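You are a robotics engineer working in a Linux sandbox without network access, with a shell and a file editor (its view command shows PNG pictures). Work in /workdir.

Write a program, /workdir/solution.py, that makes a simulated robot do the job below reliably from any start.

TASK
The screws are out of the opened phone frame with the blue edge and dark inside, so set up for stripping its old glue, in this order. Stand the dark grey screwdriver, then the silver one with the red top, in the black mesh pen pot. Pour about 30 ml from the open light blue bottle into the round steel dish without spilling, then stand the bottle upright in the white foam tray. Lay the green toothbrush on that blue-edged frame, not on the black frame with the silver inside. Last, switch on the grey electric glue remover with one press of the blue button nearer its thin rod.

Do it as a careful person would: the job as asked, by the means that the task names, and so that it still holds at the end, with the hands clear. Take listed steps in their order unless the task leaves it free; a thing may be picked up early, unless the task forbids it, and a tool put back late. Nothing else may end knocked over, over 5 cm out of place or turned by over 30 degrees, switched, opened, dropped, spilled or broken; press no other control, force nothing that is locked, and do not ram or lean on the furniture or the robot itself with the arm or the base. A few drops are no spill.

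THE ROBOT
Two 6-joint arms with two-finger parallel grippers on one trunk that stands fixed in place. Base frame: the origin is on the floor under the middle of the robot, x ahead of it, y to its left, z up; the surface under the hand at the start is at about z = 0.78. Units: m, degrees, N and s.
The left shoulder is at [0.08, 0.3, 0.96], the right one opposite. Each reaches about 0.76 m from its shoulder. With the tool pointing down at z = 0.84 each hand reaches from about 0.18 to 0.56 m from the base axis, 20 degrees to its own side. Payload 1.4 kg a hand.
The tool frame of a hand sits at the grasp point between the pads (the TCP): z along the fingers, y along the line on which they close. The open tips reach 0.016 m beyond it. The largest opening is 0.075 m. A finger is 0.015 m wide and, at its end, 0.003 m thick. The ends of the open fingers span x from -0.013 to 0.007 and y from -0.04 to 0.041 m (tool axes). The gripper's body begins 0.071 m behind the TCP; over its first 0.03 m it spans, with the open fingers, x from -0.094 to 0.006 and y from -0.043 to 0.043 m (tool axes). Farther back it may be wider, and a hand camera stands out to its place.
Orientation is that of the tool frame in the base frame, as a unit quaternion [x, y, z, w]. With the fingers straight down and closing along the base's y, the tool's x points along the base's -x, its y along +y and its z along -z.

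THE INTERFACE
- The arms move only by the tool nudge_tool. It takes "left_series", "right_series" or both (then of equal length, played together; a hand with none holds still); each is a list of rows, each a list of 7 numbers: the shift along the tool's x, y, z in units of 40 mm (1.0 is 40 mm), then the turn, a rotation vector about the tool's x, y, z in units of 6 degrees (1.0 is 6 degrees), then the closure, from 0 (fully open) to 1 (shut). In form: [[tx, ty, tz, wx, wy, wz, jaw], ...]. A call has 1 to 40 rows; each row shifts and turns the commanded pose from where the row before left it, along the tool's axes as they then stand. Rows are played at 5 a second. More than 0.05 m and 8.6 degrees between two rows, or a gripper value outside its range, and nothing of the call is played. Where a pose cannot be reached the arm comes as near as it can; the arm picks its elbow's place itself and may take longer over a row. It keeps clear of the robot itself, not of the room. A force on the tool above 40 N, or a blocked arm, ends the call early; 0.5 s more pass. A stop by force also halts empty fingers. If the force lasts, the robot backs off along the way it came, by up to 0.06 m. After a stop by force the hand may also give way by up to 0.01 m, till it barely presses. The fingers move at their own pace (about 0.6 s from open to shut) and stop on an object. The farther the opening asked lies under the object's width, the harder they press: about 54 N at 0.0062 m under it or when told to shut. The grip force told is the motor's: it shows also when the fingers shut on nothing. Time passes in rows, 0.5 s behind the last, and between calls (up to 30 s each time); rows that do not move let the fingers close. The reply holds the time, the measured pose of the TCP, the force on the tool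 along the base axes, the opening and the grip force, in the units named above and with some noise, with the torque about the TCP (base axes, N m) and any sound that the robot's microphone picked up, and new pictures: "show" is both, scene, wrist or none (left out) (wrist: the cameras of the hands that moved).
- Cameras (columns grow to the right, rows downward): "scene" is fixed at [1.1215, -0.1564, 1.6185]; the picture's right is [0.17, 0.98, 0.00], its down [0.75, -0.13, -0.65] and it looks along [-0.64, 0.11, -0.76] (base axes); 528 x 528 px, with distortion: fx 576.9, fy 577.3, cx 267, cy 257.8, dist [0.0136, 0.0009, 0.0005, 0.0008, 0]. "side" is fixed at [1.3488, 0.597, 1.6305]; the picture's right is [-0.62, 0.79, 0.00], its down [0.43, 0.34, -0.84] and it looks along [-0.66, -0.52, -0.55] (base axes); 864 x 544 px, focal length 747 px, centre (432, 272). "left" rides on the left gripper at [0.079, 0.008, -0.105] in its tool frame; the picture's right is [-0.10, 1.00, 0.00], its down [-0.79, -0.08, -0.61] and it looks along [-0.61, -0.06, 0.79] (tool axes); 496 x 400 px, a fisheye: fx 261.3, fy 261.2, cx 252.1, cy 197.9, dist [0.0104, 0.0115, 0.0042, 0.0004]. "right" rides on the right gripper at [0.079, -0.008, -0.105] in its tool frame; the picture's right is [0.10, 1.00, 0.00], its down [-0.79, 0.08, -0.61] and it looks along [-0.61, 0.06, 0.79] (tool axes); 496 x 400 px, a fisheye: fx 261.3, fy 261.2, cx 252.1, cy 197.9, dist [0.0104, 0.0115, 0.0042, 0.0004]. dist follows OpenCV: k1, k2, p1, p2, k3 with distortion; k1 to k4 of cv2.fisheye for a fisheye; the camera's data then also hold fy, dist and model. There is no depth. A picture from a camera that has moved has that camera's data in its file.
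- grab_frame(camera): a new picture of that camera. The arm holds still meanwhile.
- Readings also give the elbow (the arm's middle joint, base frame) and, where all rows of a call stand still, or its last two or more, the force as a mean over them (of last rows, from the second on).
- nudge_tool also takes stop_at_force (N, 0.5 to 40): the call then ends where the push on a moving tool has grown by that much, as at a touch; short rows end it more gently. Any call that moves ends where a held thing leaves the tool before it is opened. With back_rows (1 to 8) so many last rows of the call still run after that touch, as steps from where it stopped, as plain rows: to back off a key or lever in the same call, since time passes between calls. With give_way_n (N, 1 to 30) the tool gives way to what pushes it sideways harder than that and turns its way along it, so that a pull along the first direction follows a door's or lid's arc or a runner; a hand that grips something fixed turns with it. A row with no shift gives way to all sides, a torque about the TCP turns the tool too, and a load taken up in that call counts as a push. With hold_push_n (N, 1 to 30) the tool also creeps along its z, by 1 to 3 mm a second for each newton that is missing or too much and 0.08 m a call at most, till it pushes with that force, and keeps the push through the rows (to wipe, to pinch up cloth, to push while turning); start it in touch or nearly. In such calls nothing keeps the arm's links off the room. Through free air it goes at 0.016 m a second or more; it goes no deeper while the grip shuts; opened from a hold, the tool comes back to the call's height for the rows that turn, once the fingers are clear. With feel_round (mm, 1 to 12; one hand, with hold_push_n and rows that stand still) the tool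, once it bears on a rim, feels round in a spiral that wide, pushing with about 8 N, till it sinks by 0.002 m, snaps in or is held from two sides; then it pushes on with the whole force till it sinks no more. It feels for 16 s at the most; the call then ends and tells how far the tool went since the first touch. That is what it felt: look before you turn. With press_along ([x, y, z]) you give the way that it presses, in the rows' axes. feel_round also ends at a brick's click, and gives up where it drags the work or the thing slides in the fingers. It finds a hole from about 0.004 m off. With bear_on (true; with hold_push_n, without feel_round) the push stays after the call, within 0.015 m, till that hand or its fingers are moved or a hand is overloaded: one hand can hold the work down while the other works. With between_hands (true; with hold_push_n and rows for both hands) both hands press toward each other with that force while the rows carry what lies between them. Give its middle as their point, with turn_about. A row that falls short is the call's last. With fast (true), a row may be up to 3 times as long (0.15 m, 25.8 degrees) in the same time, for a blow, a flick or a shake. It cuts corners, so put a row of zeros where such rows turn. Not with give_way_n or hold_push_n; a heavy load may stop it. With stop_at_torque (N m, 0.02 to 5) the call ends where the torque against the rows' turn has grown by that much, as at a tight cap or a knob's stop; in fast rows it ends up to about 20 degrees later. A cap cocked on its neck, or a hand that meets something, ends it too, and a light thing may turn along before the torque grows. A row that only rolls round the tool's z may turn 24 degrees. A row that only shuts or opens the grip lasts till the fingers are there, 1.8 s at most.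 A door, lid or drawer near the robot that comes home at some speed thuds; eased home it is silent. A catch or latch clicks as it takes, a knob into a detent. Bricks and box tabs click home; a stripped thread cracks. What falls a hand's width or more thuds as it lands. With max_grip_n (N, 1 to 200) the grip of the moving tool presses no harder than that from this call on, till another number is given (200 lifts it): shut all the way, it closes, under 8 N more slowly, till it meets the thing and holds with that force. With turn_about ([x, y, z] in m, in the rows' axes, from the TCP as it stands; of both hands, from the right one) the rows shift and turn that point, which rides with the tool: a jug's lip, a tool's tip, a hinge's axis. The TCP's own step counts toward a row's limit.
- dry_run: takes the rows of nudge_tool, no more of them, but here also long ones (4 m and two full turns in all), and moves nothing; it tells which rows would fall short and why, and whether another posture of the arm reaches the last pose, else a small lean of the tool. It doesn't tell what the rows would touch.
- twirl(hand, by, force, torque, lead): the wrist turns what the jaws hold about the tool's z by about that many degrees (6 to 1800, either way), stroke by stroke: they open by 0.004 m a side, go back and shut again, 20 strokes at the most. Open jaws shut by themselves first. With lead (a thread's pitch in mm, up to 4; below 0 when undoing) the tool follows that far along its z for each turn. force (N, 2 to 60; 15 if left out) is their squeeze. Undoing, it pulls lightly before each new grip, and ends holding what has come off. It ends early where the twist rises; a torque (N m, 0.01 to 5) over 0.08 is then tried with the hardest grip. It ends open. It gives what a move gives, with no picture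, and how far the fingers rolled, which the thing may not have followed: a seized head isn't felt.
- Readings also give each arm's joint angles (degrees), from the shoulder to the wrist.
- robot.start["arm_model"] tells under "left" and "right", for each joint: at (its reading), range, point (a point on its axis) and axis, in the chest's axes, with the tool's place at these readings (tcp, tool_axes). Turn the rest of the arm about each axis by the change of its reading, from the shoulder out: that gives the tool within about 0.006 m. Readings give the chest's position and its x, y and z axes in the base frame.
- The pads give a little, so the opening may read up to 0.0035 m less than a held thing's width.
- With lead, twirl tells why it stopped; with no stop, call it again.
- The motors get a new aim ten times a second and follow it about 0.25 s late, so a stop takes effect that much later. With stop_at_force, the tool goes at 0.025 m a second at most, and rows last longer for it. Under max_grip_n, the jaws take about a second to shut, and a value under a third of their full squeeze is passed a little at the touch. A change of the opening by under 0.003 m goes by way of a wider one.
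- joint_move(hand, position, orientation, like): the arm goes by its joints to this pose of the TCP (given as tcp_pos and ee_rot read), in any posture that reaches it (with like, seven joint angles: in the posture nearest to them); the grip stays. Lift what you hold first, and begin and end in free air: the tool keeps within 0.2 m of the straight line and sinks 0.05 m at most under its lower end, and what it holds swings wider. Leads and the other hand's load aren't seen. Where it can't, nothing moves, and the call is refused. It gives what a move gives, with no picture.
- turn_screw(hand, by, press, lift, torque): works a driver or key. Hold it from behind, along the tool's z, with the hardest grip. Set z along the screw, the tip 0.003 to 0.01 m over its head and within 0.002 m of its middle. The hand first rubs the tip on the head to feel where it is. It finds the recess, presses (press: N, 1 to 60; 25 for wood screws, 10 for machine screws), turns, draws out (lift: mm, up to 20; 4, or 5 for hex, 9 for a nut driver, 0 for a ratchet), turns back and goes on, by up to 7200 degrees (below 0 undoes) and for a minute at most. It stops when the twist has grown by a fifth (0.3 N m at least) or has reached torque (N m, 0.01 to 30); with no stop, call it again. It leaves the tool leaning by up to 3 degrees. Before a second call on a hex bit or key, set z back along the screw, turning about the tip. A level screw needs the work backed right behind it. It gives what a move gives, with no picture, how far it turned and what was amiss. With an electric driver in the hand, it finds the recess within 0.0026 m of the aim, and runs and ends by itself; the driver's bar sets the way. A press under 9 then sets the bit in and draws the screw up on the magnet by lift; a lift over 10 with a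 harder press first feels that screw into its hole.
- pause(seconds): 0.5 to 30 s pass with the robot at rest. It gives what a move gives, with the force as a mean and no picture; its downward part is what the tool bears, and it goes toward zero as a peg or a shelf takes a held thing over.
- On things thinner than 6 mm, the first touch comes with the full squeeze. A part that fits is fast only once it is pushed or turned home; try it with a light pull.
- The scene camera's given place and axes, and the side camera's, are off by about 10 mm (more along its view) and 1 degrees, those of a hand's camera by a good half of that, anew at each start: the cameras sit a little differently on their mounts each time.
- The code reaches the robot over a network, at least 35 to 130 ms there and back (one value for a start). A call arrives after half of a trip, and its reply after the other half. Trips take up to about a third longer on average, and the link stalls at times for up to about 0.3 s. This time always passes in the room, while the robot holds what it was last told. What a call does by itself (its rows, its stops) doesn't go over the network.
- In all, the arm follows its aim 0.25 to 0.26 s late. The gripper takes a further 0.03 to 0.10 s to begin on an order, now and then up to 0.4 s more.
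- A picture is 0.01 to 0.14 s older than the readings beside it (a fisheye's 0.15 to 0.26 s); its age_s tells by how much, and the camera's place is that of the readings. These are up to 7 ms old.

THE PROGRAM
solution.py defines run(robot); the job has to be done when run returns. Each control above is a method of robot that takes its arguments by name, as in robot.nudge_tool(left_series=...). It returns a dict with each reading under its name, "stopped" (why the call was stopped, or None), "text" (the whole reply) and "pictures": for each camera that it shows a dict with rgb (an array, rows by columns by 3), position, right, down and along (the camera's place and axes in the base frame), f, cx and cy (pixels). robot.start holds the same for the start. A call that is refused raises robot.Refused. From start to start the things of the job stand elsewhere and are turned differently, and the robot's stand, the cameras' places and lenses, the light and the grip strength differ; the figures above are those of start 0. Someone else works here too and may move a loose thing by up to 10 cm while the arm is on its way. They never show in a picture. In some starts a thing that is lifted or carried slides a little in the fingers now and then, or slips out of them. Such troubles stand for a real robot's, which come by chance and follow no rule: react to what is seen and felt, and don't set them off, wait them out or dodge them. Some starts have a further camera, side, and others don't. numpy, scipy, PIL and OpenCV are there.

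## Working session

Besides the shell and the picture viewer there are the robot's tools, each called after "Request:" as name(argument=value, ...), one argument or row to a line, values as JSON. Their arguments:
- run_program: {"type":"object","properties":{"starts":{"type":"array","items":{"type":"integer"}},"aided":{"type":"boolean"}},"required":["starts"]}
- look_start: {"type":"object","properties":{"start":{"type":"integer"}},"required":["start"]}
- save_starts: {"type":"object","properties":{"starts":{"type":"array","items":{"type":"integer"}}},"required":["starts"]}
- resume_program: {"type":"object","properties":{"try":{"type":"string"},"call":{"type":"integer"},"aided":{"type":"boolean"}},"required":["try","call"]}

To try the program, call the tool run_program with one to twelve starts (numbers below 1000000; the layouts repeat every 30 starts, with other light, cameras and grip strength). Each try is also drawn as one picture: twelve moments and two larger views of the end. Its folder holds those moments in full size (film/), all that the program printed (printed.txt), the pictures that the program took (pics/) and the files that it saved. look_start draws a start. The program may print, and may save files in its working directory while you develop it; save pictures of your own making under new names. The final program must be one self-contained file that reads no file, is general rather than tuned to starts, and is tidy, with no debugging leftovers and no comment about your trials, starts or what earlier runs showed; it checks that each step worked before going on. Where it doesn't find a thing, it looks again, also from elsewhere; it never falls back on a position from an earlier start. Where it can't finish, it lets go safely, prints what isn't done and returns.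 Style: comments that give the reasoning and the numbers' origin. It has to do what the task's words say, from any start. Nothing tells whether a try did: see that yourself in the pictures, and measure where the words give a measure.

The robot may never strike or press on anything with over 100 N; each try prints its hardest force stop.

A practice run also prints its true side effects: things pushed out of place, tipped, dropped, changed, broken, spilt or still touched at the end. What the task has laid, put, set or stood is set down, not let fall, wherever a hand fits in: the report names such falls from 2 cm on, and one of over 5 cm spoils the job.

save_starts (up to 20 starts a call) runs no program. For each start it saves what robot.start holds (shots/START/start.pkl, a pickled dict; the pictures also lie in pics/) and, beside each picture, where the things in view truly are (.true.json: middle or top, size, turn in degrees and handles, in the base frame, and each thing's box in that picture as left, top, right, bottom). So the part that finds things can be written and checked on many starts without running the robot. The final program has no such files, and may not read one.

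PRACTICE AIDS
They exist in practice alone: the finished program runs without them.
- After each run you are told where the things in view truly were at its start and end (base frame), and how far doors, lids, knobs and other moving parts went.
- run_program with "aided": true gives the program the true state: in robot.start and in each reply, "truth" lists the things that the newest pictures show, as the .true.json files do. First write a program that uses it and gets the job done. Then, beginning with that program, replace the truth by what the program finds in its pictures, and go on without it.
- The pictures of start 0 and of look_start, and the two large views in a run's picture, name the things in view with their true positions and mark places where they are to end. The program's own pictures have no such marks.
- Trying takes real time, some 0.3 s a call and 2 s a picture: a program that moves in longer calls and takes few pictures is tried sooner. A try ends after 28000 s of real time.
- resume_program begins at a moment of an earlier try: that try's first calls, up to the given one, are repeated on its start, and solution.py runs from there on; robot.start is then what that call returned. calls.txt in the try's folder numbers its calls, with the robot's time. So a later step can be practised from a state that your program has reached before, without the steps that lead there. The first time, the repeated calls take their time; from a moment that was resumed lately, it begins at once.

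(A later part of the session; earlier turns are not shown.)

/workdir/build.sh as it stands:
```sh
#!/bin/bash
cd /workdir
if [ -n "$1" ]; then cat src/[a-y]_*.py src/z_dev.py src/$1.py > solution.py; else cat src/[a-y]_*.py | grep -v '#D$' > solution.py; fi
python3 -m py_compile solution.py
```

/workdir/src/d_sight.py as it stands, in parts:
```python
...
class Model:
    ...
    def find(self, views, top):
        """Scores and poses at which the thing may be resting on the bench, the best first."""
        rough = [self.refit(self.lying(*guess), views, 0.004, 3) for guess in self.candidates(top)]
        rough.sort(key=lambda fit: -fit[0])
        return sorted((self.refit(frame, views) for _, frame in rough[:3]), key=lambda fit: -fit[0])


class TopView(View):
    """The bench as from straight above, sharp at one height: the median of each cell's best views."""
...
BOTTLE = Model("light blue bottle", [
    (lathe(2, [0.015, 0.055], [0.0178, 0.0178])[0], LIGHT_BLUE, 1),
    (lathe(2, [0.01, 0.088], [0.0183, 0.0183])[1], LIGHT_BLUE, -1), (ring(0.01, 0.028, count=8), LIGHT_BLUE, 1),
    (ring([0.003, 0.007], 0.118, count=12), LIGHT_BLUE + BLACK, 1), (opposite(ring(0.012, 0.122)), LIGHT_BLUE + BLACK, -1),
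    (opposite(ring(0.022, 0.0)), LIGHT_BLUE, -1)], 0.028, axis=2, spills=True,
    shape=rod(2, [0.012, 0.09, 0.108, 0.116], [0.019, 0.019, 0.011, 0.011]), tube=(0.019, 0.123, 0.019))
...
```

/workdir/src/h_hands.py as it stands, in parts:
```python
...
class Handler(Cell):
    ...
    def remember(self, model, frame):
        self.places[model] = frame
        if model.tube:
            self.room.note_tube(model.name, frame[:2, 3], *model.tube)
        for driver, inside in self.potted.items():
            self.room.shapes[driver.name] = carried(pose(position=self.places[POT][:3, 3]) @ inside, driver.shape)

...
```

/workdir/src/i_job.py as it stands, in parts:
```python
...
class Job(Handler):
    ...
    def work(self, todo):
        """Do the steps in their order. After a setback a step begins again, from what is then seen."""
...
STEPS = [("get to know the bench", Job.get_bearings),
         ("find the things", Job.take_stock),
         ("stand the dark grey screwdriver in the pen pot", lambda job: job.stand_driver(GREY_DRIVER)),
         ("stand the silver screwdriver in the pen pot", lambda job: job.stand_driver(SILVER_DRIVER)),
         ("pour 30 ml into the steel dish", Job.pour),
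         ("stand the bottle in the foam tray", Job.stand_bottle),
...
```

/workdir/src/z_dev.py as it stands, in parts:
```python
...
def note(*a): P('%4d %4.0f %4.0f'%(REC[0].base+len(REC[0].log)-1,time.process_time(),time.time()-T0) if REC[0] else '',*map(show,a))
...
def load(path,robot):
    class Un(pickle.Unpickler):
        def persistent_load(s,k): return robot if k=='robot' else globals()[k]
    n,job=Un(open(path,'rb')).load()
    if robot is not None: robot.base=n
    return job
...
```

```bash
cd /workdir && cat src/i_job.py src/z_dev.py; cat off.py
```

```text
# ---------------------------------------------------------------------------
# The job
# ---------------------------------------------------------------------------

class Job(Handler):
    WANTED = 30.0   # ml
    # Near the horizontal, one more degree tips out a wedge of the bottle's inside: 32 mm wide
    # and from 22 to 122 mm behind the lip, which makes 4 ml. At other tilts it is less.
    FLOW = 4.0
    FIRST_TILT = 80.0   # degrees; even a full bottle has given less than 20 ml by then

    def __init__(self, robot):
        super().__init__(robot)
        self.released = {}     # model -> the pose in which it was let go at its place
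        self.gauge = None
        self.poured, self.tilted = 0.0, None   # ml in the dish; the bottle's greatest tilt so far
        self.clicked, self.dark_display = False, None

    def settle_in(self, model, target, way_to, seen, may_turn=False):
        """Bring a thing to its place, unless it is there already, and see that it is."""
        if model in self.released and seen():
            return
        arm = next((arm for arm in self.arms.values() if arm.thing is model), None)
        arm = arm or self.fetch(model, [way_to(self.locate(target)[0])], may_turn)
        self.released[model] = self.deliver(arm, way_to, target)
        if model.tube:
            self.remember(model, self.released[model])
        if not seen():
            raise Setback(f"the {model.name} is not to be seen at the {target.name}")

    # -- the screwdrivers

    def in_pot(self, model):
        """Whether a screwdriver's cap shows at the pot's rim, as it does when the tip is on the floor."""
        views = []
        self.room.note_tube("screwdrivers", self.places[POT][:2, 3], 0.06, 0.135, 0.06)
        for slant in (0.0, 0.4, 0.4):
            views.append(self.peek(self.places[POT][:3, 3] + 0.08 * UP, slant, avoid=views))
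            _, pot = self.nearby(POT, self.places[POT], views[-1:])

            def frames(direction, lean, back):
                return standing(pot, model, direction, lean, 0 * lean, back, 0 * lean)
            score, numbers = optimise(lambda numbers: POTTED[model].score(frames(*numbers), views[-1:]),
                                      [(-np.pi, np.pi), (0.2, 0.72), (0.02, 0.037)], self.random)
            note("in pot", model, score, numbers, pot, views[-1])  #D
            if score > 0.75:   # a cap that is merely out of sight scores up to 0.7
                self.potted[model] = pose(position=-pot[:3, 3]) @ frames(*numbers)
                self.remember(POT, self.places[POT])
                break
        del self.room.tubes["screwdrivers"]
        return model in self.potted

    def stand_driver(self, model):
        self.settle_in(model, POT, lambda pot: into_pot(pot, model), lambda: self.in_pot(model), may_turn=True)

    # -- the bottle

    def measure(self, arm):
        """The millilitres in the dish, seen past the bottle from always the same place."""
        for _ in range(3):
            dish = self.places[DISH]
            lookout = self.gauge and pose(position=dish[:3, 3]) @ self.gauge.lookout
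            if not (self.gauge and self.gauge.camera == arm.side and arm.slack(arm.chain.backward(lookout)) > 0.03
                    and arm.gap(arm.chain.backward(lookout)) > -0.02):
                # Refraction shifts the floor's picture the more, the lower the camera looks in.
                self.gauge, lookout = None, self.viewpoint([arm], dish[:3, 3] + 0.01 * UP, 0.92, 0.08, far=0.17)[1]
            arm.travel(lookout)
            arm.settle(lookout, 0.002)
            view = arm.look()
            self.check_hold(arm, view)
            if self.still_there(DISH, [view]):
                self.gauge = self.gauge or Gauge(view, dish, self.poured)
                amount, match = self.gauge.read(view, dish)
                note("gauge", self.tilted, amount, match, dish)  #D
                return amount
            self.locate(DISH)
        raise Setback("the inside of the dish cannot be seen")

    def tip(self, arm, frames, numbers, aim):
        """Tilt the bottle to `aim` degrees, wait for the flow to end, and tilt it back."""
        def sweep(start, end, pace):
            tilts = np.linspace(start, end, 2 + int(abs(end - start) / 4))[1:]
            arm.drive(arm.chain.backward(frames(*numbers, tilts) @ inverse(arm.hold)), pace)

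        def tilt():
            return np.degrees(np.arccos((arm.tool @ arm.hold)[2, 2]))

        # The soft joints are up to 2 degrees off their command, so the last bit is crept up on.
        command = aim - 3
        try:
            sweep(ENTRY_TILT, 70, GENTLE)
            sweep(70, command, CREEP)
            while tilt() < aim - 0.25 and command < aim + 4:
                step = np.clip(0.8 * (aim - tilt()), 0.3, 1.5)
                sweep(command, command + step, CREEP)
                command += step
            arm.send([arm.aim] * 25)   # the flow dies away within 5 s
            note("tipped", aim, command, tilt(), apply(arm.tool @ arm.hold, BOTTLE_LIP[None] * UP)[0] - self.places[DISH][:3, 3], arm.look())  #D
        finally:
            reached = tilt()
            if self.poured:   # a reckoning, which stands only if the dish has to be gauged from a new place
                self.poured += self.FLOW * max(reached - self.tilted, 0)
            self.tilted = max(reached, self.tilted or 0)
            sweep(reached, ENTRY_TILT, GENTLE)

    def pour(self):
        """Tilt the bottle a little farther each time, and measure what is in the dish in between."""
        ways = [over_dish(self.locate(DISH)[0]), into_tray(self.locate(TRAY)[0])]
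        arm = self.fetch(BOTTLE, ways)
        for _ in range(12):
            self.poured = self.measure(arm)
            missing = self.WANTED - self.poured
            if missing < 2.5:
                print(f"The dish holds about {self.poured:.0f} ml.")
                return
            # No step can give more than is missing; a long one is cut short for safety.
            step = missing / self.FLOW * (0.8 if missing > 10 else 1.0)
            self.tip(arm, *self.approach(arm, over_dish, DISH), self.tilted + step if self.tilted else self.FIRST_TILT)
            if self.tilted > 115:
                break
        raise Setback(f"the bottle gives no more than {self.poured:.0f} ml")

    def rests(self, model, target, look, reach):
        """Whether a thing is seen with that look, no farther than `reach` from the target's middle."""
        views = []
        for slant in (0.3, 0.6, 0.0):
            guess = self.released[model]
            views.append(self.peek(apply(guess, model.shape[:, :3]).mean(0), slant, avoid=views))
            score, frame = self.nearby(look, look.lying(*guess[:2, 3], heading(guess)), views[-2:])
            _, place = self.nearby(target, self.places[target], views[-2:])
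            offset = (inverse(place) @ frame)[:2, 3]
            note("rests", model, score, frame, _, place, offset, views[-1])  #D
            if score > self.SURE and (abs(offset) < reach).all():
                return True
        return False

    def stand_bottle(self):
        # The tray's floor is 170 by 80 mm and the bottle 37 mm wide.
        self.settle_in(BOTTLE, TRAY, into_tray, lambda: self.rests(BOTTLE, TRAY, STOOD_BOTTLE, (0.065, 0.024)))

    # -- the toothbrush and the glue remover

    def lay_toothbrush(self):
        # The frame is 150 by 72 mm.
        self.settle_in(TOOTHBRUSH, FRAME, onto_frame, lambda: self.rests(TOOTHBRUSH, FRAME, LAID_BRUSH, (0.04, 0.025)))

    def display(self):
        """The glue remover's pose, and how brightly the letters stand out on the display between its buttons."""
        frame, views = self.locate(REMOVER)
        points = apply(frame, spots(np.linspace(-0.031, -0.011, 30), np.linspace(-0.003, 0.003, 8), 0.0265)[:, :3])
        glow = np.mean([np.diff(np.percentile(view.sample(view.smooth, points)[:, 1], [10, 90])) for view in views])
        note("display", glow)  #D
        return frame, glow

    def press(self, frame):
        """Press the power button with the shut fingertips; returns whether it clicked."""
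        def tools(spin, pitch, roll):
            slanted = turn("z", spin) @ turn("y", pitch) @ turn("x", roll) @ DOWN
            # The lowest part of the fingertips (10 by 6 mm) is to meet the button's middle, 28 mm up.
            low = np.clip(-10 * slanted[..., 2, :2], -1, 1) * [0.005, 0.003]
            return pose(position=frame[:3, 3] + 0.028 * UP) @ slanted @ shift(-0.001 - low[..., 0], -low[..., 1], -TIP)

        options = []
        for arm in self.arms.values():
            self.park(arm)
        for arm in self.arms.values():
            def merit(numbers):
                run = shift(z=np.array([0.05, -0.003])) @ tools(*numbers)[:, None]
                return arm.merit([(run, 0.0, NOTHING, ())]) - 0.5 * np.hypot(*numbers[1:])
            value, numbers = self.best_of(merit, [(-np.pi, np.pi), (-0.5, 0.5), (-0.3, 0.3)])
            note("plan", arm.side, value, numbers)  #D
            options.append((value, arm, tools(*numbers)))
        value, arm, tool = max(options, key=lambda option: option[0])
        if value < 0:
            raise Setback("no hand can reach the power button")
        arm.opening = 0.05
        arm.travel(shift(z=0.05) @ tool)
        view = arm.look()
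        score, seen = REMOVER.refit(frame, [view])
        note("hover", REMOVER, score, seen, drift(seen, frame), view)  #D
        if score < 0.6 or drift(seen, frame) > 0.008:
            raise Setback("the glue remover is no longer where it was")
        tool = pose(position=(seen - frame)[:3, 3] / 2) @ tool
        arm.grip(0.0)
        arm.line(shift(z=0.02) @ tool, GENTLE)
        arm.settle(shift(z=0.012) @ tool, 0.002)
        arm.settle(shift(z=0.006) @ tool)
        # Down in small steps, never back, so that there is one press only. The soft joints
        # give about 1 mm for each newton, so even the last step presses with under 15 N.
        start = arm.aim
        for depth in np.arange(0.002, 0.025, 0.002):
            arm.send([shift(z=-depth) @ start])
            note("press", depth, (arm.tool - tool)[:3, 3], arm.reply[arm.side + "_ft_force"])  #D
            if "click" in arm.reply.get("heard", ""):
                self.clicked = True
                break
        arm.line(shift(z=0.05) @ tool, GENTLE)

    def switch_on(self):
        """One press only: a second one would switch it off again."""
        frame, glow = self.display()
        self.dark_display = self.dark_display or glow
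        if not self.clicked and glow < 1.5 * self.dark_display:
            self.press(frame)
            _, glow = self.display()
        if not self.clicked and glow < 1.5 * self.dark_display:
            raise Setback("the power button gave no click and the display is still dim")

    # -- the whole

    def work(self, todo):
        """Do the steps in their order. After a setback a step begins again, from what is then seen."""
        setbacks = 0
        while todo and setbacks < 5:
            task, step = todo[0]
            try:
                if setbacks:
                    self.recover()
                else: check(self, str(len(STEPS) - len(todo)))  #D
                step(self)
                print("Done:", task)
                todo, setbacks = todo[1:], 0
            except (Setback, self.robot.Refused) as trouble:
                print(f"Could not {task}: {trouble}.")
                note("SETBACK", trouble)  #D
                setbacks += 1
        try:
            self.recover()
        except (Setback, self.robot.Refused) as trouble:
            print(f"The hands could not be cleared: {trouble}.")
        for task, _ in todo:
            print("Not done:", task)


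STEPS = [("get to know the bench", Job.get_bearings),
         ("find the things", Job.take_stock),
         ("stand the dark grey screwdriver in the pen pot", lambda job: job.stand_driver(GREY_DRIVER)),
         ("stand the silver screwdriver in the pen pot", lambda job: job.stand_driver(SILVER_DRIVER)),
         ("pour 30 ml into the steel dish", Job.pour),
         ("stand the bottle in the foam tray", Job.stand_bottle),
         ("lay the toothbrush on the blue-edged frame", Job.lay_toothbrush),
         ("switch on the glue remover", Job.switch_on)]


def run(robot):
    Job(robot).work(STEPS)

import pickle, time, traceback, io, sys, glob
class Rec:
    def __init__(s,robot): s.robot=robot;s.start=robot.start;s.Refused=robot.Refused;s.log=[('start',{},robot.start)];s.truth={};s.base=0;s.see(robot.start)
    def see(s,r):
        for t in r.get('truth',None) or []:
            if 'centre' not in t or any(w in t['name'] for w in('band','swivel','pick','pin','phone screw')) or t['name']=='phone': continue
            o=s.truth.setdefault(t['name'],t)
            if np.linalg.norm(np.subtract(o['centre'],t['centre']))>.004:
                P('   [truth]',t['name'],o['centre'],'->',t['centre'],t.get('yaw'),t.get('tilt'),'call',s.base+len(s.log)-1);s.truth[t['name']]=t
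    def __getattr__(s,n):
        def f(**k):
            r=getattr(s.robot,n)(**k);s.log.append((n,k,r));s.see(r)
            if r.get('stopped') or any('sound' in key or 'heard' in key for key in r): P('   [call %d]'%(s.base+len(s.log)-1),r.get('stopped'),{key:v for key,v in r.items() if 'sound' in key or 'heard' in key})
            return r
        return f
    def save(s): pickle.dump(s.log,open('log.pkl','wb'))
np.set_printoptions(suppress=True,precision=3,linewidth=200)
F=open('out.txt','w');NV=[0];REC=[None]
def P(*a): print(*a,file=F,flush=True)
def show(a):
    if isinstance(a,Model): return a.name
    if isinstance(a,View):
        NV[0]+=1;cv2.imwrite('v%03d.png'%NV[0],a.lens['rgb'][...,::-1]);pickle.dump((a.camera,a.lens,a.told_tool,a.tool,a.frame,None),open('v%03d.pkl'%NV[0],'wb'));return '<v%03d %s>'%(NV[0],a.camera)
    if isinstance(a,list) and a and isinstance(a[0],View): return ' '.join(map(show,a))
    if isinstance(a,np.ndarray) and a.shape==(4,4): return '(%.1f %.1f %.1f |%.0f)'%(*(1000*a[:3,3]),np.degrees(heading(a)))
    if isinstance(a,(float,np.floating)): return '%.4f'%a
    return str(a)
T0=time.time()
def note(*a): P('%4d %4.0f %4.0f'%(REC[0].base+len(REC[0].log)-1,time.process_time(),time.time()-T0) if REC[0] else '',*map(show,a))
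def _view(t):
    cam,lens,tt,tool,frame,wob,us=t;v=View(cam,lens);v.told_tool,v.tool,v.frame,v.wobble=tt,tool,frame,wob;v.usable=us.astype(np.float32);v.tones[...,3]=v.usable;v.bench*=v.usable;v.ground*=v.usable;return v
class Pk(pickle.Pickler):
    def persistent_id(s,o):
        if isinstance(o,Rec): return 'robot'
        if isinstance(o,Model): return [k for k,v in globals().items() if v is o][0]
        if (isinstance(o,type) or o is _view) and globals().get(o.__name__) is o and o.__module__==Rec.__module__: return o.__name__
    def reducer_override(s,o):
        if type(o) is View: return _view,((o.camera,o.lens,o.told_tool,o.tool,o.frame,o.wobble,o.usable.astype(np.uint8)),)
        return NotImplemented
def load(path,robot):
    class Un(pickle.Unpickler):
        def persistent_load(s,k): return robot if k=='robot' else globals()[k]
    n,job=Un(open(path,'rb')).load()
    if robot is not None: robot.base=n
    return job
def check(job,name):
    if name in '01': return
    n=job.robot.base+len(job.robot.log)-1;Pk(open('ck_%s.pkl'%name,'wb')).dump((n,job));P('== checkpoint',name,'call',n)
exp=run
def run(robot):
    robot=REC[0]=Rec(robot)
    try: exp(robot)
    except Exception: P(traceback.format_exc()); print('EXC')
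    finally: robot.save()
"""offline: from off import * ; ck(path) -> job ; replay(dir, tail) runs the tail's exp on the recorded log"""
import rp,sys,os,pickle,traceback,numpy as np
G={'__name__':'offline'}
rp.code(G);os.makedirs('/tmp/off',exist_ok=True);os.chdir('/tmp/off')
exec(compile(open('/workdir/src/z_dev.py').read(),'z_dev','exec'),G);G['F']=sys.stdout;os.chdir('/workdir')
_show=G['show']
G['show']=lambda a:'<view>' if isinstance(a,G['View']) else _show(a)
G['check']=lambda *a:None
globals().update({k:v for k,v in G.items() if not k.startswith('__')})
def ck(path): return G['load'](path,None)
def V(d,n): return rp.mk(pickle.load(open(f'{d}/v{n:03d}.pkl','rb')),G)
def replay(d,tail):
    """returns the locals of every frame at the end"""
    exec(compile(open(f'/workdir/src/{tail}.py').read(),tail,'exec'),G)
    r=G['REC'][0]=G['Rec'](rp.Replay(d))
    try: G['exp'](r)
    except BaseException as e:
        print('stopped:',repr(e));tb=e.__traceback__;out={}
        while tb: out[tb.tb_frame.f_code.co_name]=tb.tb_frame.f_locals;tb=tb.tb_next
        return out
```

```bash
cd /workdir && cat > src/z_res.py <<'EOF'
def exp(robot):
    job=load('/workdir/runs/020_start5/ck_4.pkl',robot)
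    for m in (BOTTLE,):
        job.room.tubes.pop(m.name,None)
        views=job.survey.views
        job.remember(m,m.find(views,TopView(views,m.level,*job.EXTENT))[0][1]); note(m,job.places[m])
    job.work(STEPS[4:])
EOF
./build.sh z_res; ls runs/020_start5 | head -30; cat tab.py | head -30; cat rp.py
```

```text
calls.txt
ck_2.pkl
ck_3.pkl
ck_4.pkl
film
film.png
log.pkl
out.txt
pics
printed.txt
solution.py
v001.pkl
v001.png
v002.pkl
v002.png
v003.pkl
v003.png
v004.pkl
v004.png
v005.pkl
v005.png
v006.pkl
v006.png
v007.pkl
v007.png
v008.pkl
v008.png
v009.pkl
v009.png
v010.pkl
import json,glob,pickle,numpy as np
def truth(s):
    T={}
    for f in glob.glob(f'shots/{s}/pics/*.true.json'):
        for t in json.load(open(f))['things']: T[t['name']]=t
    return T
if __name__=='__main__':
    names=set()
    TT={s:truth(s) for s in range(40)}
    for T in TT.values(): names|=set(T)
    for n in sorted(names):
        P=np.array([T[n].get('centre',T[n].get('top')) for T in TT.values() if n in T])
        Y=np.array([T[n].get('yaw',0) for T in TT.values() if n in T])
        S=np.array([T[n].get('size',[0]) for T in TT.values() if n in T])
        print(f'{n:32s}',len(P),P.min(0),P.max(0),'yaw',Y.min(),Y.max(),'size',S.min(0),S.max(0))
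    for s in range(40):
        d=pickle.load(open(f'shots/{s}/start.pkl','rb'))
        p=d['pictures']; T=TT[s]
        print(s,list(p)[3:],p['scene']['position'].round(2),p['scene']['rgb'].shape[:2],round(p['scene']['f']),p['left']['rgb'].shape[:2],round(p['left']['f']),d['left_tcp_pos'],d['chest position'],T['foam screen tray']['top'],T['foam screen tray']['yaw'])
"""replay a recorded try offline: rp.load(dir) -> robot ; rp.code() -> namespace"""
import pickle,glob,numpy as np
np.set_printoptions(suppress=True,precision=3,linewidth=200)
class End(BaseException): pass
class Replay:
    class Refused(Exception): pass
    def __init__(s,d):
        s.log=pickle.load(open(d+'/log.pkl','rb'));s.start=s.log[0][2];s.i=0
    def __getattr__(s,n):
        def f(**k):
            s.i+=1
            if s.i>=len(s.log): raise End(f'log ended, wants {n}')
            if s.log[s.i][0]!=n: raise End(f'call {s.i}: wants {n}, log has {s.log[s.i][0]}')
            return s.log[s.i][2]
        return f
def code(g=None):
    g={} if g is None else g
    for f in sorted(glob.glob('/workdir/src/[a-y]_*.py')): exec(compile(open(f).read(),f,'exec'),g)
    return g
def last(s): return sorted(glob.glob(f'/workdir/runs/*_start{s}'))[-1]
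def views(d,g):
    out=[]
    for cam,lens,tt,tool,frame,us in pickle.load(open(d+'/views.pkl','rb')):
        v=g['View'](cam,lens,tt,0.075);v.tool,v.frame=tool,frame;out.append(v)
    return out
def mk(t,g):
    cam,lens,tt,tool,frame,us=t;v=g['View'](cam,lens,tt,0.075);v.tool,v.frame=tool,frame;return v
def close(d,g): return [(n,mk(t,g)) for n,t in pickle.load(open(d+'/close.pkl','rb'))]
```

Request:
resume_program(
  try="020_start5",
  call=131,
  aided=true,
)

```text
start 5: the program ran to its end; ended at 616 s after 181 calls; force stops 0; side effects: alcohol tipped; spilled 23 ml or g; something was spilt; picture: runs/021_start5/film.png
truly, at the start (base frame, m): grey precision screwdriver middle [0.395, 0.214, 0.787], turned 125.0 degrees; pen pot middle [0.401, 0.098, 0.829], turned 5.0 degrees; silver precision screwdriver middle [0.486, 0.312, 0.786], turned -148.0 degrees; alcohol bottle middle [0.637, -0.267, 0.841], turned 0.0 degrees; steel screw dish middle [0.61, -0.131, 0.792], turned 82.0 degrees; foam screen tray top [0.72, -0.27, 0.784], turned -90.0 degrees; cleaning toothbrush middle [0.528, 0.218, 0.786], turned -56.0 degrees; blue phone frame middle [0.448, -0.08, 0.786], turned -123.0 degrees; glue remover power button middle [0.454, -0.171, 0.807], slid to -0.0 (shut 0.0, open 0.002); black phone frame middle [0.433, -0.344, 0.784], turned -90.0 degrees; glue remover speed button middle [0.413, -0.173, 0.807], slid to -0.0 (shut 0.0, open 0.002); contact cleaner can middle [0.446, -0.447, 0.896], turned 154.0 degrees; electric glue remover middle [0.421, -0.173, 0.794], turned 3.0 degrees; peeled screen film middle [0.511, -0.263, 0.78], its own corners [[0.436, -0.217, 0.78], [0.428, -0.283, 0.78], [0.588, -0.315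, 0.78], [0.591, -0.243, 0.781]], 100% lying open; screen glue tube middle [0.517, 0.366, 0.79], turned -138.0 degrees; grey screwdriver swivel top middle [0.429, 0.165, 0.789], turned to -0.0 degrees (shut 0.0, open 360.0)
truly, at the end (base frame, m): grey precision screwdriver middle [0.402, 0.106, 0.829], turned 130.0 degrees; pen pot middle [0.401, 0.097, 0.829], turned 5.0 degrees; silver precision screwdriver middle [0.396, 0.091, 0.837], turned 133.0 degrees; alcohol bottle middle [0.618, -0.375, 0.799], turned -174.0 degrees; steel screw dish middle [0.61, -0.131, 0.792], turned 82.0 degrees; foam screen tray top [0.733, -0.272, 0.784], turned -81.0 degrees; cleaning toothbrush middle [0.528, 0.217, 0.786], turned -56.0 degrees; blue phone frame middle [0.448, -0.08, 0.786], turned -123.0 degrees; contact cleaner spray button middle [0.446, -0.447, 1.021], slid to -0.0 (shut 0.0, open 0.002); contact cleaner can middle [0.446, -0.447, 0.896], turned 154.0 degrees; grey screwdriver swivel top middle [0.422, 0.082, 0.88], turned to 0.4 degrees (shut 0.0, open 360.0); silver screwdriver swivel top middle [0.422, 0.062, 0.894], turned to -4.4 degrees (shut 0.0, open 360.0); glue remover speed button middle [0.413, -0.173, 0.807], slid to -0.0 (shut 0.0, open 0.002); black phone frame middle [0.433, -0.344, 0.784], turned -90.0 degrees; electric glue remover middle [0.421, -0.173, 0.794], turned 3.0 degrees; phone middle [0.445, 0.46, 0.784], turned -82.0 degrees
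truly, parts that move: glue remover power button slides from 0 (shut) to 2 (open) mm: -0 at the start, -0 to -0 on the way, -0 at the end; glue remover speed button slides from 0 (shut) to 2 (open) mm: -0 at the start, -0 to -0 on the way, -0 at the end; grey screwdriver swivel top turns from 0 (shut) to 360 (open) degrees: -0 at the start, -3.7 to 1.6 on the way, 0.4 at the end; glue remover rod turns from 0 (shut) to 360 (open) degrees: 0 at the start, 0 to 0 on the way, 0 at the end; contact cleaner spray button slides from 0 (shut) to 2 (open) mm: -0 at the start, -0 to -0 on the way, -0 at the end; screen heater dial turns from 0 (shut) to 180 (open) degrees: 0 at the start, 0 to 0 on the way, 0 at the end; silver screwdriver swivel top turns from 0 (shut) to 360 (open) degrees: -0 at the start, -4.6 to -0 on the way, -4.4 at the end; tweezers spring leg turns from 0 (shut) to 3 (open) degrees: -0 at the start, -0 to -0 on the way, -0 at the end
Could not pour 30 ml into the steel dish: the right arm did not finish its move (stopped in row 7 (right hand): the held thing left the tool; the commanded pose is now the measured one).
Could not pour 30 ml into the steel dish: the light blue bottle has slipped out of the fingers.
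Could not pour 30 ml into the steel dish: the light blue bottle is no longer where it was.
Could not pour 30 ml into the steel dish: the light blue bottle is no longer where it was.
Could not pour 30 ml into the steel dish: the light blue bottle is no longer where it was.
Not done: pour 30 ml into the steel dish
Not done: stand the bottle in the foam tray
Not done: lay the toothbrush on the blue-edged frame
Not done: switch on the glue remover
```

```bash
cd /workdir && cat runs/021_start5/out.txt | cut -c1-220
```

```text
 131    4  447 light blue bottle (638.2 -254.2 780.0 |0)
== checkpoint 4 call 131
 136    4  472 locate steel dish 0.9242 (609.2 -116.9 780.0 |0) <v001 right> <v002 right>
 140    4  486 locate white foam tray 0.9276 (719.5 -257.7 780.0 |-89) <v003 right> <v004 right>
 144    5  498 locate light blue bottle 0.7825 (642.5 -249.9 780.0 |0) <v005 right> <v006 right>
 145    5  504 plan light blue bottle left -11.0000 [ 0.794 -1.782  0.998  0.08  -2.97   2.245 -0.455  0.079  0.02   3.061]
 145   15  514 plan light blue bottle right 0.4933 [ 0.282  0.49   1.018  0.074  1.594 -1.139 -0.294  0.089  0.025  1.73 ]
 147   15  531 hover light blue bottle 0.9562 (642.1 -254.7 780.0 |0) 0.0048 <v007 right>
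 156   15  544 down light blue bottle 0.0003 (642.0 -254.7 853.8 |-152)
 157   15  547 shut light blue bottle 0.0359
   [truth] alcohol bottle [0.637, -0.267, 0.841] -> [0.629, -0.259, 0.841] 12.0 0 call 158
   [call 158] stopped in row 7 (right hand): the held thing left the tool; the commanded pose is now the measured one {}
 159   15  554 SETBACK the right arm did not finish its move (stopped in row 7 (right hand): the held thing left the tool; the commanded pose is now the measured one)
 162   16  565 way light blue bottle right 1.3427 [1120.352]
 164   16  572 hold light blue bottle 0.0000 <v008 right> (62.1 0.0 39.1 |-134)
 164   16  572 SETBACK the light blue bottle has slipped out of the fingers
 171   16  593 locate steel dish 0.9500 (609.6 -116.3 780.0 |0) <v009 right> <v010 right>
   [truth] alcohol bottle [0.629, -0.259, 0.841] -> [0.659, -0.331, 0.822] 32.0 64 call 172
   [truth] alcohol bottle [0.659, -0.331, 0.822] -> [0.615, -0.375, 0.799] -174.0 90 call 173
   [truth] foam screen tray [0.72, -0.27, 0.787] -> [0.733, -0.272, 0.787] -81.0 0 call 173
 175   16  634 locate white foam tray 0.8170 (727.7 -257.7 780.0 |-86) <v011 right> <v012 right>
 179   17  647 locate light blue bottle 0.8306 (619.4 -318.5 780.0 |0) <v013 right> <v014 right>
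 181   18  652 moved? light blue bottle 0.6627 (617.0 -296.3 780.0 |0)
 185   18  665 locate light blue bottle 0.7664 (616.8 -317.3 780.0 |0) <v015 right> <v016 right>
 187   19  670 moved? light blue bottle 0.6247 (509.8 -109.7 780.0 |0)
 191   20  686 locate light blue bottle 0.7057 (603.4 -295.0 780.0 |0) <v017 right> <v018 right>
 193   21  690 moved? light blue bottle 0.5900 (413.2 -74.0 780.0 |0)
 196   22  702 guess light blue bottle 0.6821 (529.0 488.9 780.0 |0)
 200   22  722 locate light blue bottle 0.6426 (539.1 478.6 780.0 |0) <v019 left> <v020 left>
 202   23  726 moved? light blue bottle 0.5777 (554.4 591.9 780.0 |0)
 202   23  726 guess light blue bottle 0.6571 (508.7 -634.9 780.0 |0)
   [truth] phone main board [0.521, -0.78, 0.781] -> [0.511, -0.86, 0.781] -104.0 0 call 206
   [truth] phone main board [0.511, -0.86, 0.781] -> [0.521, -0.78, 0.781] -80.0 0 call 207
   [truth] phone battery [0.414, -0.8, 0.782] -> [0.414, -0.885, 0.782] -85.0 0 call 207
 207   24  747 locate light blue bottle 0.6447 (473.4 -623.0 780.0 |0) <v021 right> <v022 right>
   [truth] phone battery [0.414, -0.885, 0.782] -> [0.414, -0.8, 0.782] -90.0 0 call 208
   [truth] phone battery [0.414, -0.8, 0.782] -> [0.414, -0.885, 0.782] -85.0 0 call 208
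   [truth] phone battery [0.414, -0.885, 0.782] -> [0.414, -0.8, 0.782] -90.0 0 call 209
   [truth] phone battery [0.414, -0.8, 0.782] -> [0.414, -0.885, 0.782] -85.0 0 call 209
 209   25  751 moved? light blue bottle 0.6497 (426.8 -684.1 780.0 |0)
   [truth] phone battery [0.414, -0.885, 0.782] -> [0.414, -0.8, 0.782] -90.0 0 call 210
   [truth] phone battery [0.414, -0.8, 0.782] -> [0.414, -0.885, 0.782] -85.0 0 call 210
   [truth] phone battery [0.414, -0.885, 0.782] -> [0.414, -0.8, 0.782] -90.0 0 call 211
   [truth] phone battery [0.414, -0.8, 0.782] -> [0.414, -0.885, 0.782] -85.0 0 call 211
   [truth] phone main board [0.521, -0.78, 0.781] -> [0.511, -0.86, 0.781] -104.0 0 call 211
   [truth] phone battery [0.414, -0.885, 0.782] -> [0.414, -0.8, 0.782] -90.0 0 call 212
   [truth] phone main board [0.511, -0.86, 0.781] -> [0.521, -0.78, 0.781] -80.0 0 call 212
   [truth] phone battery [0.414, -0.8, 0.782] -> [0.414, -0.885, 0.782] -85.0 0 call 212
   [truth] phone main board [0.521, -0.78, 0.781] -> [0.511, -0.86, 0.781] -104.0 0 call 212
   [truth] phone battery [0.414, -0.885, 0.782] -> [0.414, -0.8, 0.782] -90.0 0 call 213
   [truth] phone main board [0.511, -0.86, 0.781] -> [0.521, -0.78, 0.781] -80.0 0 call 213
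   [truth] phone battery [0.414, -0.8, 0.782] -> [0.414, -0.885, 0.782] -85.0 0 call 213
   [truth] phone main board [0.521, -0.78, 0.781] -> [0.511, -0.86, 0.781] -104.0 0 call 213
 213   25  766 locate light blue bottle 0.7272 (433.8 -688.1 780.0 |0) <v023 right> <v024 right>
 214   26  775 plan light blue bottle left -11.0000 [ 0.521  2.112  1.073  0.074  2.124  1.191  0.351  0.067 -0.02  -0.97 ]
 214   28  778 plan light blue bottle right 0.7478 [ 0.     0.048  1.061  0.078  2.066 -0.569  0.426  0.078 -0.002  1.092]
   [truth] phone battery [0.414, -0.885, 0.782] -> [0.414, -0.8, 0.782] -90.0 0 call 215
   [truth] phone main board [0.511, -0.86, 0.781] -> [0.521, -0.78, 0.781] -80.0 0 call 215
   [truth] phone battery [0.414, -0.8, 0.782] -> [0.414, -0.885, 0.782] -85.0 0 call 215
   [truth] phone main board [0.521, -0.78, 0.781] -> [0.511, -0.86, 0.781] -104.0 0 call 215
   [truth] phone battery [0.414, -0.885, 0.782] -> [0.414, -0.8, 0.782] -90.0 0 call 216
   [truth] phone main board [0.511, -0.86, 0.781] -> [0.521, -0.78, 0.781] -80.0 0 call 216
   [truth] phone battery [0.414, -0.8, 0.782] -> [0.414, -0.885, 0.782] -85.0 0 call 216
   [truth] phone main board [0.521, -0.78, 0.781] -> [0.511, -0.86, 0.781] -104.0 0 call 216
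 216   28  790 hover light blue bottle 0.4670 (431.8 -688.6 780.0 |0) 0.0020 <v025 right>
 216   28  790 SETBACK the light blue bottle is no longer where it was
   [truth] phone battery [0.414, -0.885, 0.782] -> [0.414, -0.8, 0.782] -90.0 0 call 217
   [truth] phone main board [0.511, -0.86, 0.781] -> [0.521, -0.78, 0.781] -80.0 0 call 217
   [truth] phone battery [0.414, -0.8, 0.782] -> [0.414, -0.885, 0.782] -85.0 0 call 217
   [truth] phone main board [0.521, -0.78, 0.781] -> [0.511, -0.86, 0.781] -104.0 0 call 217
 222   29  815 locate steel dish 0.9543 (610.2 -116.3 780.0 |0) <v026 right> <v027 right>
 226   29  831 locate white foam tray 0.9877 (733.3 -255.3 780.0 |-81) <v028 right> <v029 right>
   [truth] phone battery [0.414, -0.885, 0.782] -> [0.414, -0.8, 0.782] -90.0 0 call 227
   [truth] phone main board [0.511, -0.86, 0.781] -> [0.521, -0.78, 0.781] -80.0 0 call 227
   [truth] phone battery [0.414, -0.8, 0.782] -> [0.414, -0.885, 0.782] -85.0 0 call 229
   [truth] phone main board [0.521, -0.78, 0.781] -> [0.511, -0.86, 0.781] -104.0 0 call 229
   [truth] phone battery [0.414, -0.885, 0.782] -> [0.414, -0.8, 0.782] -90.0 0 call 230
   [truth] phone main board [0.511, -0.86, 0.781] -> [0.521, -0.78, 0.781] -80.0 0 call 230
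   [truth] phone battery [0.414, -0.8, 0.782] -> [0.414, -0.885, 0.782] -85.0 0 call 230
   [truth] phone main board [0.521, -0.78, 0.781] -> [0.511, -0.86, 0.781] -104.0 0 call 230
 230   30  849 locate light blue bottle 0.7281 (480.5 -692.1 780.0 |0) <v030 right> <v031 right>
   [truth] phone battery [0.414, -0.885, 0.782] -> [0.414, -0.8, 0.782] -90.0 0 call 231
   [truth] phone main board [0.511, -0.86, 0.781] -> [0.521, -0.78, 0.781] -80.0 0 call 231
   [truth] phone battery [0.414, -0.8, 0.782] -> [0.414, -0.885, 0.782] -85.0 0 call 231
   [truth] phone main board [0.521, -0.78, 0.781] -> [0.511, -0.86, 0.781] -104.0 0 call 231
   [truth] phone battery [0.414, -0.885, 0.782] -> [0.414, -0.8, 0.782] -90.0 0 call 232
   [truth] phone main board [0.511, -0.86, 0.781] -> [0.521, -0.78, 0.781] -80.0 0 call 232
   [truth] phone battery [0.414, -0.8, 0.782] -> [0.414, -0.885, 0.782] -85.0 0 call 232
   [truth] phone main board [0.521, -0.78, 0.781] -> [0.511, -0.86, 0.781] -104.0 0 call 232
 232   30  853 moved? light blue bottle 0.6796 (425.9 -655.0 780.0 |0)
   [truth] phone battery [0.414, -0.885, 0.782] -> [0.414, -0.8, 0.782] -90.0 0 call 233
   [truth] phone main board [0.511, -0.86, 0.781] -> [0.521, -0.78, 0.781] -80.0 0 call 233
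 236   31  869 locate light blue bottle 0.6951 (423.7 -628.7 780.0 |0) <v032 right> <v033 right>
 238   32  873 moved? light blue bottle 0.7023 (438.7 -572.0 780.0 |0)
 242   33  888 locate light blue bottle 0.6950 (597.9 -369.1 780.0 |0) <v034 right> <v035 right>
 244   33  893 moved? light blue bottle 0.6606 (419.6 -597.3 780.0 |0)
 247   35  907 guess light blue bottle 0.6916 (510.6 -630.6 780.0 |0)
 251   35  925 locate light blue bottle 0.7347 (526.4 -813.1 780.0 |0) <v036 right> <v037 right>
 253   36  929 moved? light blue bottle 0.6766 (511.1 -628.7 780.0 |0)
 257   37  944 locate light blue bottle 0.7304 (500.8 -813.0 780.0 |0) <v038 right> <v039 right>
 259   37  948 moved? light blue bottle 0.7714 (504.4 -575.9 780.0 |0)
 263   38  961 locate light blue bottle 0.6816 (490.2 -573.0 780.0 |0) <v040 right> <v041 right>
 264   39  972 plan light blue bottle left -11.0000 [ 0.883  2.02   0.92   0.071  1.396 -0.441  0.232  0.08  -0.007  2.66 ]
 264   41  974 plan light blue bottle right 0.7419 [ 0.899  0.64   1.074  0.074  1.779 -1.179 -0.065  0.075 -0.001  0.394]
 266   42  988 hover light blue bottle 0.1811 (486.6 -580.4 780.0 |0) 0.0082 <v042 right>
 266   42  988 SETBACK the light blue bottle is no longer where it was
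 272   42 1014 locate steel dish 0.9399 (609.6 -116.5 780.0 |0) <v043 right> <v044 right>
 276   42 1032 locate white foam tray 0.9607 (734.6 -257.6 780.0 |-81) <v045 right> <v046 right>
 280   43 1046 locate light blue bottle 0.7047 (502.7 -633.7 780.0 |0) <v047 right> <v048 right>
 282   44 1051 moved? light blue bottle 0.7094 (510.9 -639.4 780.0 |0)
   [truth] phone main board [0.521, -0.78, 0.781] -> [0.511, -0.86, 0.781] -104.0 0 call 285
   [truth] phone battery [0.414, -0.8, 0.782] -> [0.414, -0.885, 0.782] -85.0 0 call 285
   [truth] phone battery [0.414, -0.885, 0.782] -> [0.414, -0.8, 0.782] -90.0 0 call 286
   [truth] phone main board [0.511, -0.86, 0.781] -> [0.521, -0.78, 0.781] -80.0 0 call 286
   [truth] phone main board [0.521, -0.78, 0.781] -> [0.511, -0.86, 0.781] -104.0 0 call 286
   [truth] phone battery [0.414, -0.8, 0.782] -> [0.414, -0.885, 0.782] -85.0 0 call 286
 286   45 1066 locate light blue bottle 0.6543 (432.1 -663.0 780.0 |0) <v049 right> <v050 right>
   [truth] phone battery [0.414, -0.885, 0.782] -> [0.414, -0.8, 0.782] -90.0 0 call 287
   [truth] phone main board [0.511, -0.86, 0.781] -> [0.521, -0.78, 0.781] -80.0 0 call 287
   [truth] phone main board [0.521, -0.78, 0.781] -> [0.511, -0.86, 0.781] -104.0 0 call 287
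   [truth] phone battery [0.414, -0.8, 0.782] -> [0.414, -0.885, 0.782] -85.0 0 call 287
   [truth] phone battery [0.414, -0.885, 0.782] -> [0.414, -0.8, 0.782] -90.0 0 call 288
   [truth] phone main board [0.511, -0.86, 0.781] -> [0.521, -0.78, 0.781] -80.0 0 call 288
   [truth] phone main board [0.521, -0.78, 0.781] -> [0.511, -0.86, 0.781] -104.0 0 call 288
   [truth] phone battery [0.414, -0.8, 0.782] -> [0.414, -0.885, 0.782] -85.0 0 call 288
 288   45 1071 moved? light blue bottle 0.6791 (453.1 -651.6 780.0 |0)
   [truth] phone battery [0.414, -0.885, 0.782] -> [0.414, -0.8, 0.782] -90.0 0 call 289
   [truth] phone main board [0.511, -0.86, 0.781] -> [0.521, -0.78, 0.781] -80.0 0 call 289
   [truth] phone battery [0.414, -0.8, 0.782] -> [0.414, -0.885, 0.782] -85.0 0 call 289
   [truth] phone main board [0.521, -0.78, 0.781] -> [0.511, -0.86, 0.781] -104.0 0 call 289
   [truth] phone battery [0.414, -0.885, 0.782] -> [0.414, -0.8, 0.782] -90.0 0 call 290
   [truth] phone main board [0.511, -0.86, 0.781] -> [0.521, -0.78, 0.781] -80.0 0 call 290
   [truth] phone battery [0.414, -0.8, 0.782] -> [0.414, -0.885, 0.782] -85.0 0 call 290
   [truth] phone main board [0.521, -0.78, 0.781] -> [0.511, -0.86, 0.781] -104.0 0 call 290
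   [truth] phone battery [0.414, -0.885, 0.782] -> [0.414, -0.8, 0.782] -90.0 0 call 291
   [truth] phone main board [0.511, -0.86, 0.781] -> [0.521, -0.78, 0.781] -80.0 0 call 291
 292   46 1084 locate light blue bottle 0.7415 (429.7 -614.8 780.0 |0) <v051 right> <v052 right>
 294   47 1089 moved? light blue bottle 0.7051 (455.5 -567.6 780.0 |0)
 297   48 1101 guess light blue bottle 0.6867 (510.6 -635.1 780.0 |0)
 301   49 1121 locate light blue bottle 0.6638 (479.2 -570.8 780.0 |0) <v053 right> <v054 right>
 303   50 1126 moved? light blue bottle 0.6273 (439.8 -692.9 780.0 |0)
   [truth] phone battery [0.414, -0.8, 0.782] -> [0.414, -0.885, 0.782] -85.0 0 call 304
   [truth] phone main board [0.521, -0.78, 0.781] -> [0.511, -0.86, 0.781] -104.0 0 call 304
   [truth] phone battery [0.414, -0.885, 0.782] -> [0.414, -0.8, 0.782] -90.0 0 call 305
   [truth] phone main board [0.511, -0.86, 0.781] -> [0.521, -0.78, 0.781] -80.0 0 call 305
   [truth] phone battery [0.414, -0.8, 0.782] -> [0.414, -0.885, 0.782] -85.0 0 call 305
   [truth] phone main board [0.521, -0.78, 0.781] -> [0.511, -0.86, 0.781] -104.0 0 call 305
   [truth] phone battery [0.414, -0.885, 0.782] -> [0.414, -0.8, 0.782] -90.0 0 call 306
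   [truth] phone battery [0.414, -0.8, 0.782] -> [0.414, -0.885, 0.782] -85.0 0 call 306
   [truth] phone main board [0.511, -0.86, 0.781] -> [0.521, -0.78, 0.781] -80.0 0 call 306
   [truth] phone main board [0.521, -0.78, 0.781] -> [0.511, -0.86, 0.781] -104.0 0 call 306
   [truth] phone battery [0.414, -0.885, 0.782] -> [0.414, -0.8, 0.782] -90.0 0 call 307
   [truth] phone battery [0.414, -0.8, 0.782] -> [0.414, -0.885, 0.782] -85.0 0 call 307
   [truth] phone main board [0.511, -0.86, 0.781] -> [0.521, -0.78, 0.781] -80.0 0 call 307
   [truth] phone main board [0.521, -0.78, 0.781] -> [0.511, -0.86, 0.781] -104.0 0 call 307
 307   50 1145 locate light blue bottle 0.7126 (435.5 -689.8 780.0 |0) <v055 right> <v056 right>
 308   50 1151 plan light blue bottle left -11.0000 [ 0.673  0.688  0.986  0.075  2.509  1.604  0.511  0.088 -0.023 -2.124]
 308   53 1154 plan light blue bottle right 0.7422 [ 0.784  0.294  1.066  0.074  2.097 -0.8    0.227  0.085 -0.019  0.842]
   [truth] phone battery [0.414, -0.885, 0.782] -> [0.414, -0.8, 0.782] -90.0 0 call 309
   [truth] phone main board [0.511, -0.86, 0.781] -> [0.521, -0.78, 0.781] -80.0 0 call 309
   [truth] phone battery [0.414, -0.8, 0.782] -> [0.414, -0.885, 0.782] -85.0 0 call 309
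   [truth] phone main board [0.521, -0.78, 0.781] -> [0.511, -0.86, 0.781] -104.0 0 call 309
   [truth] phone battery [0.414, -0.885, 0.782] -> [0.414, -0.8, 0.782] -90.0 0 call 310
   [truth] phone main board [0.511, -0.86, 0.781] -> [0.521, -0.78, 0.781] -80.0 0 call 310
   [truth] phone battery [0.414, -0.8, 0.782] -> [0.414, -0.885, 0.782] -85.0 0 call 310
   [truth] phone main board [0.521, -0.78, 0.781] -> [0.511, -0.86, 0.781] -104.0 0 call 310
   [truth] phone main board [0.511, -0.86, 0.781] -> [0.526, -0.94, 0.781] -85.0 0 call 310
 310   53 1168 hover light blue bottle 0.4186 (436.4 -688.9 780.0 |0) 0.0013 <v057 right>
 310   53 1168 SETBACK the light blue bottle is no longer where it was
   [truth] phone battery [0.414, -0.885, 0.782] -> [0.414, -0.8, 0.782] -90.0 0 call 311
   [truth] phone battery [0.414, -0.8, 0.782] -> [0.414, -0.885, 0.782] -85.0 0 call 311
   [truth] phone main board [0.526, -0.94, 0.781] -> [0.521, -0.78, 0.781] -80.0 0 call 311
   [truth] phone main board [0.521, -0.78, 0.781] -> [0.511, -0.86, 0.781] -104.0 0 call 311
```

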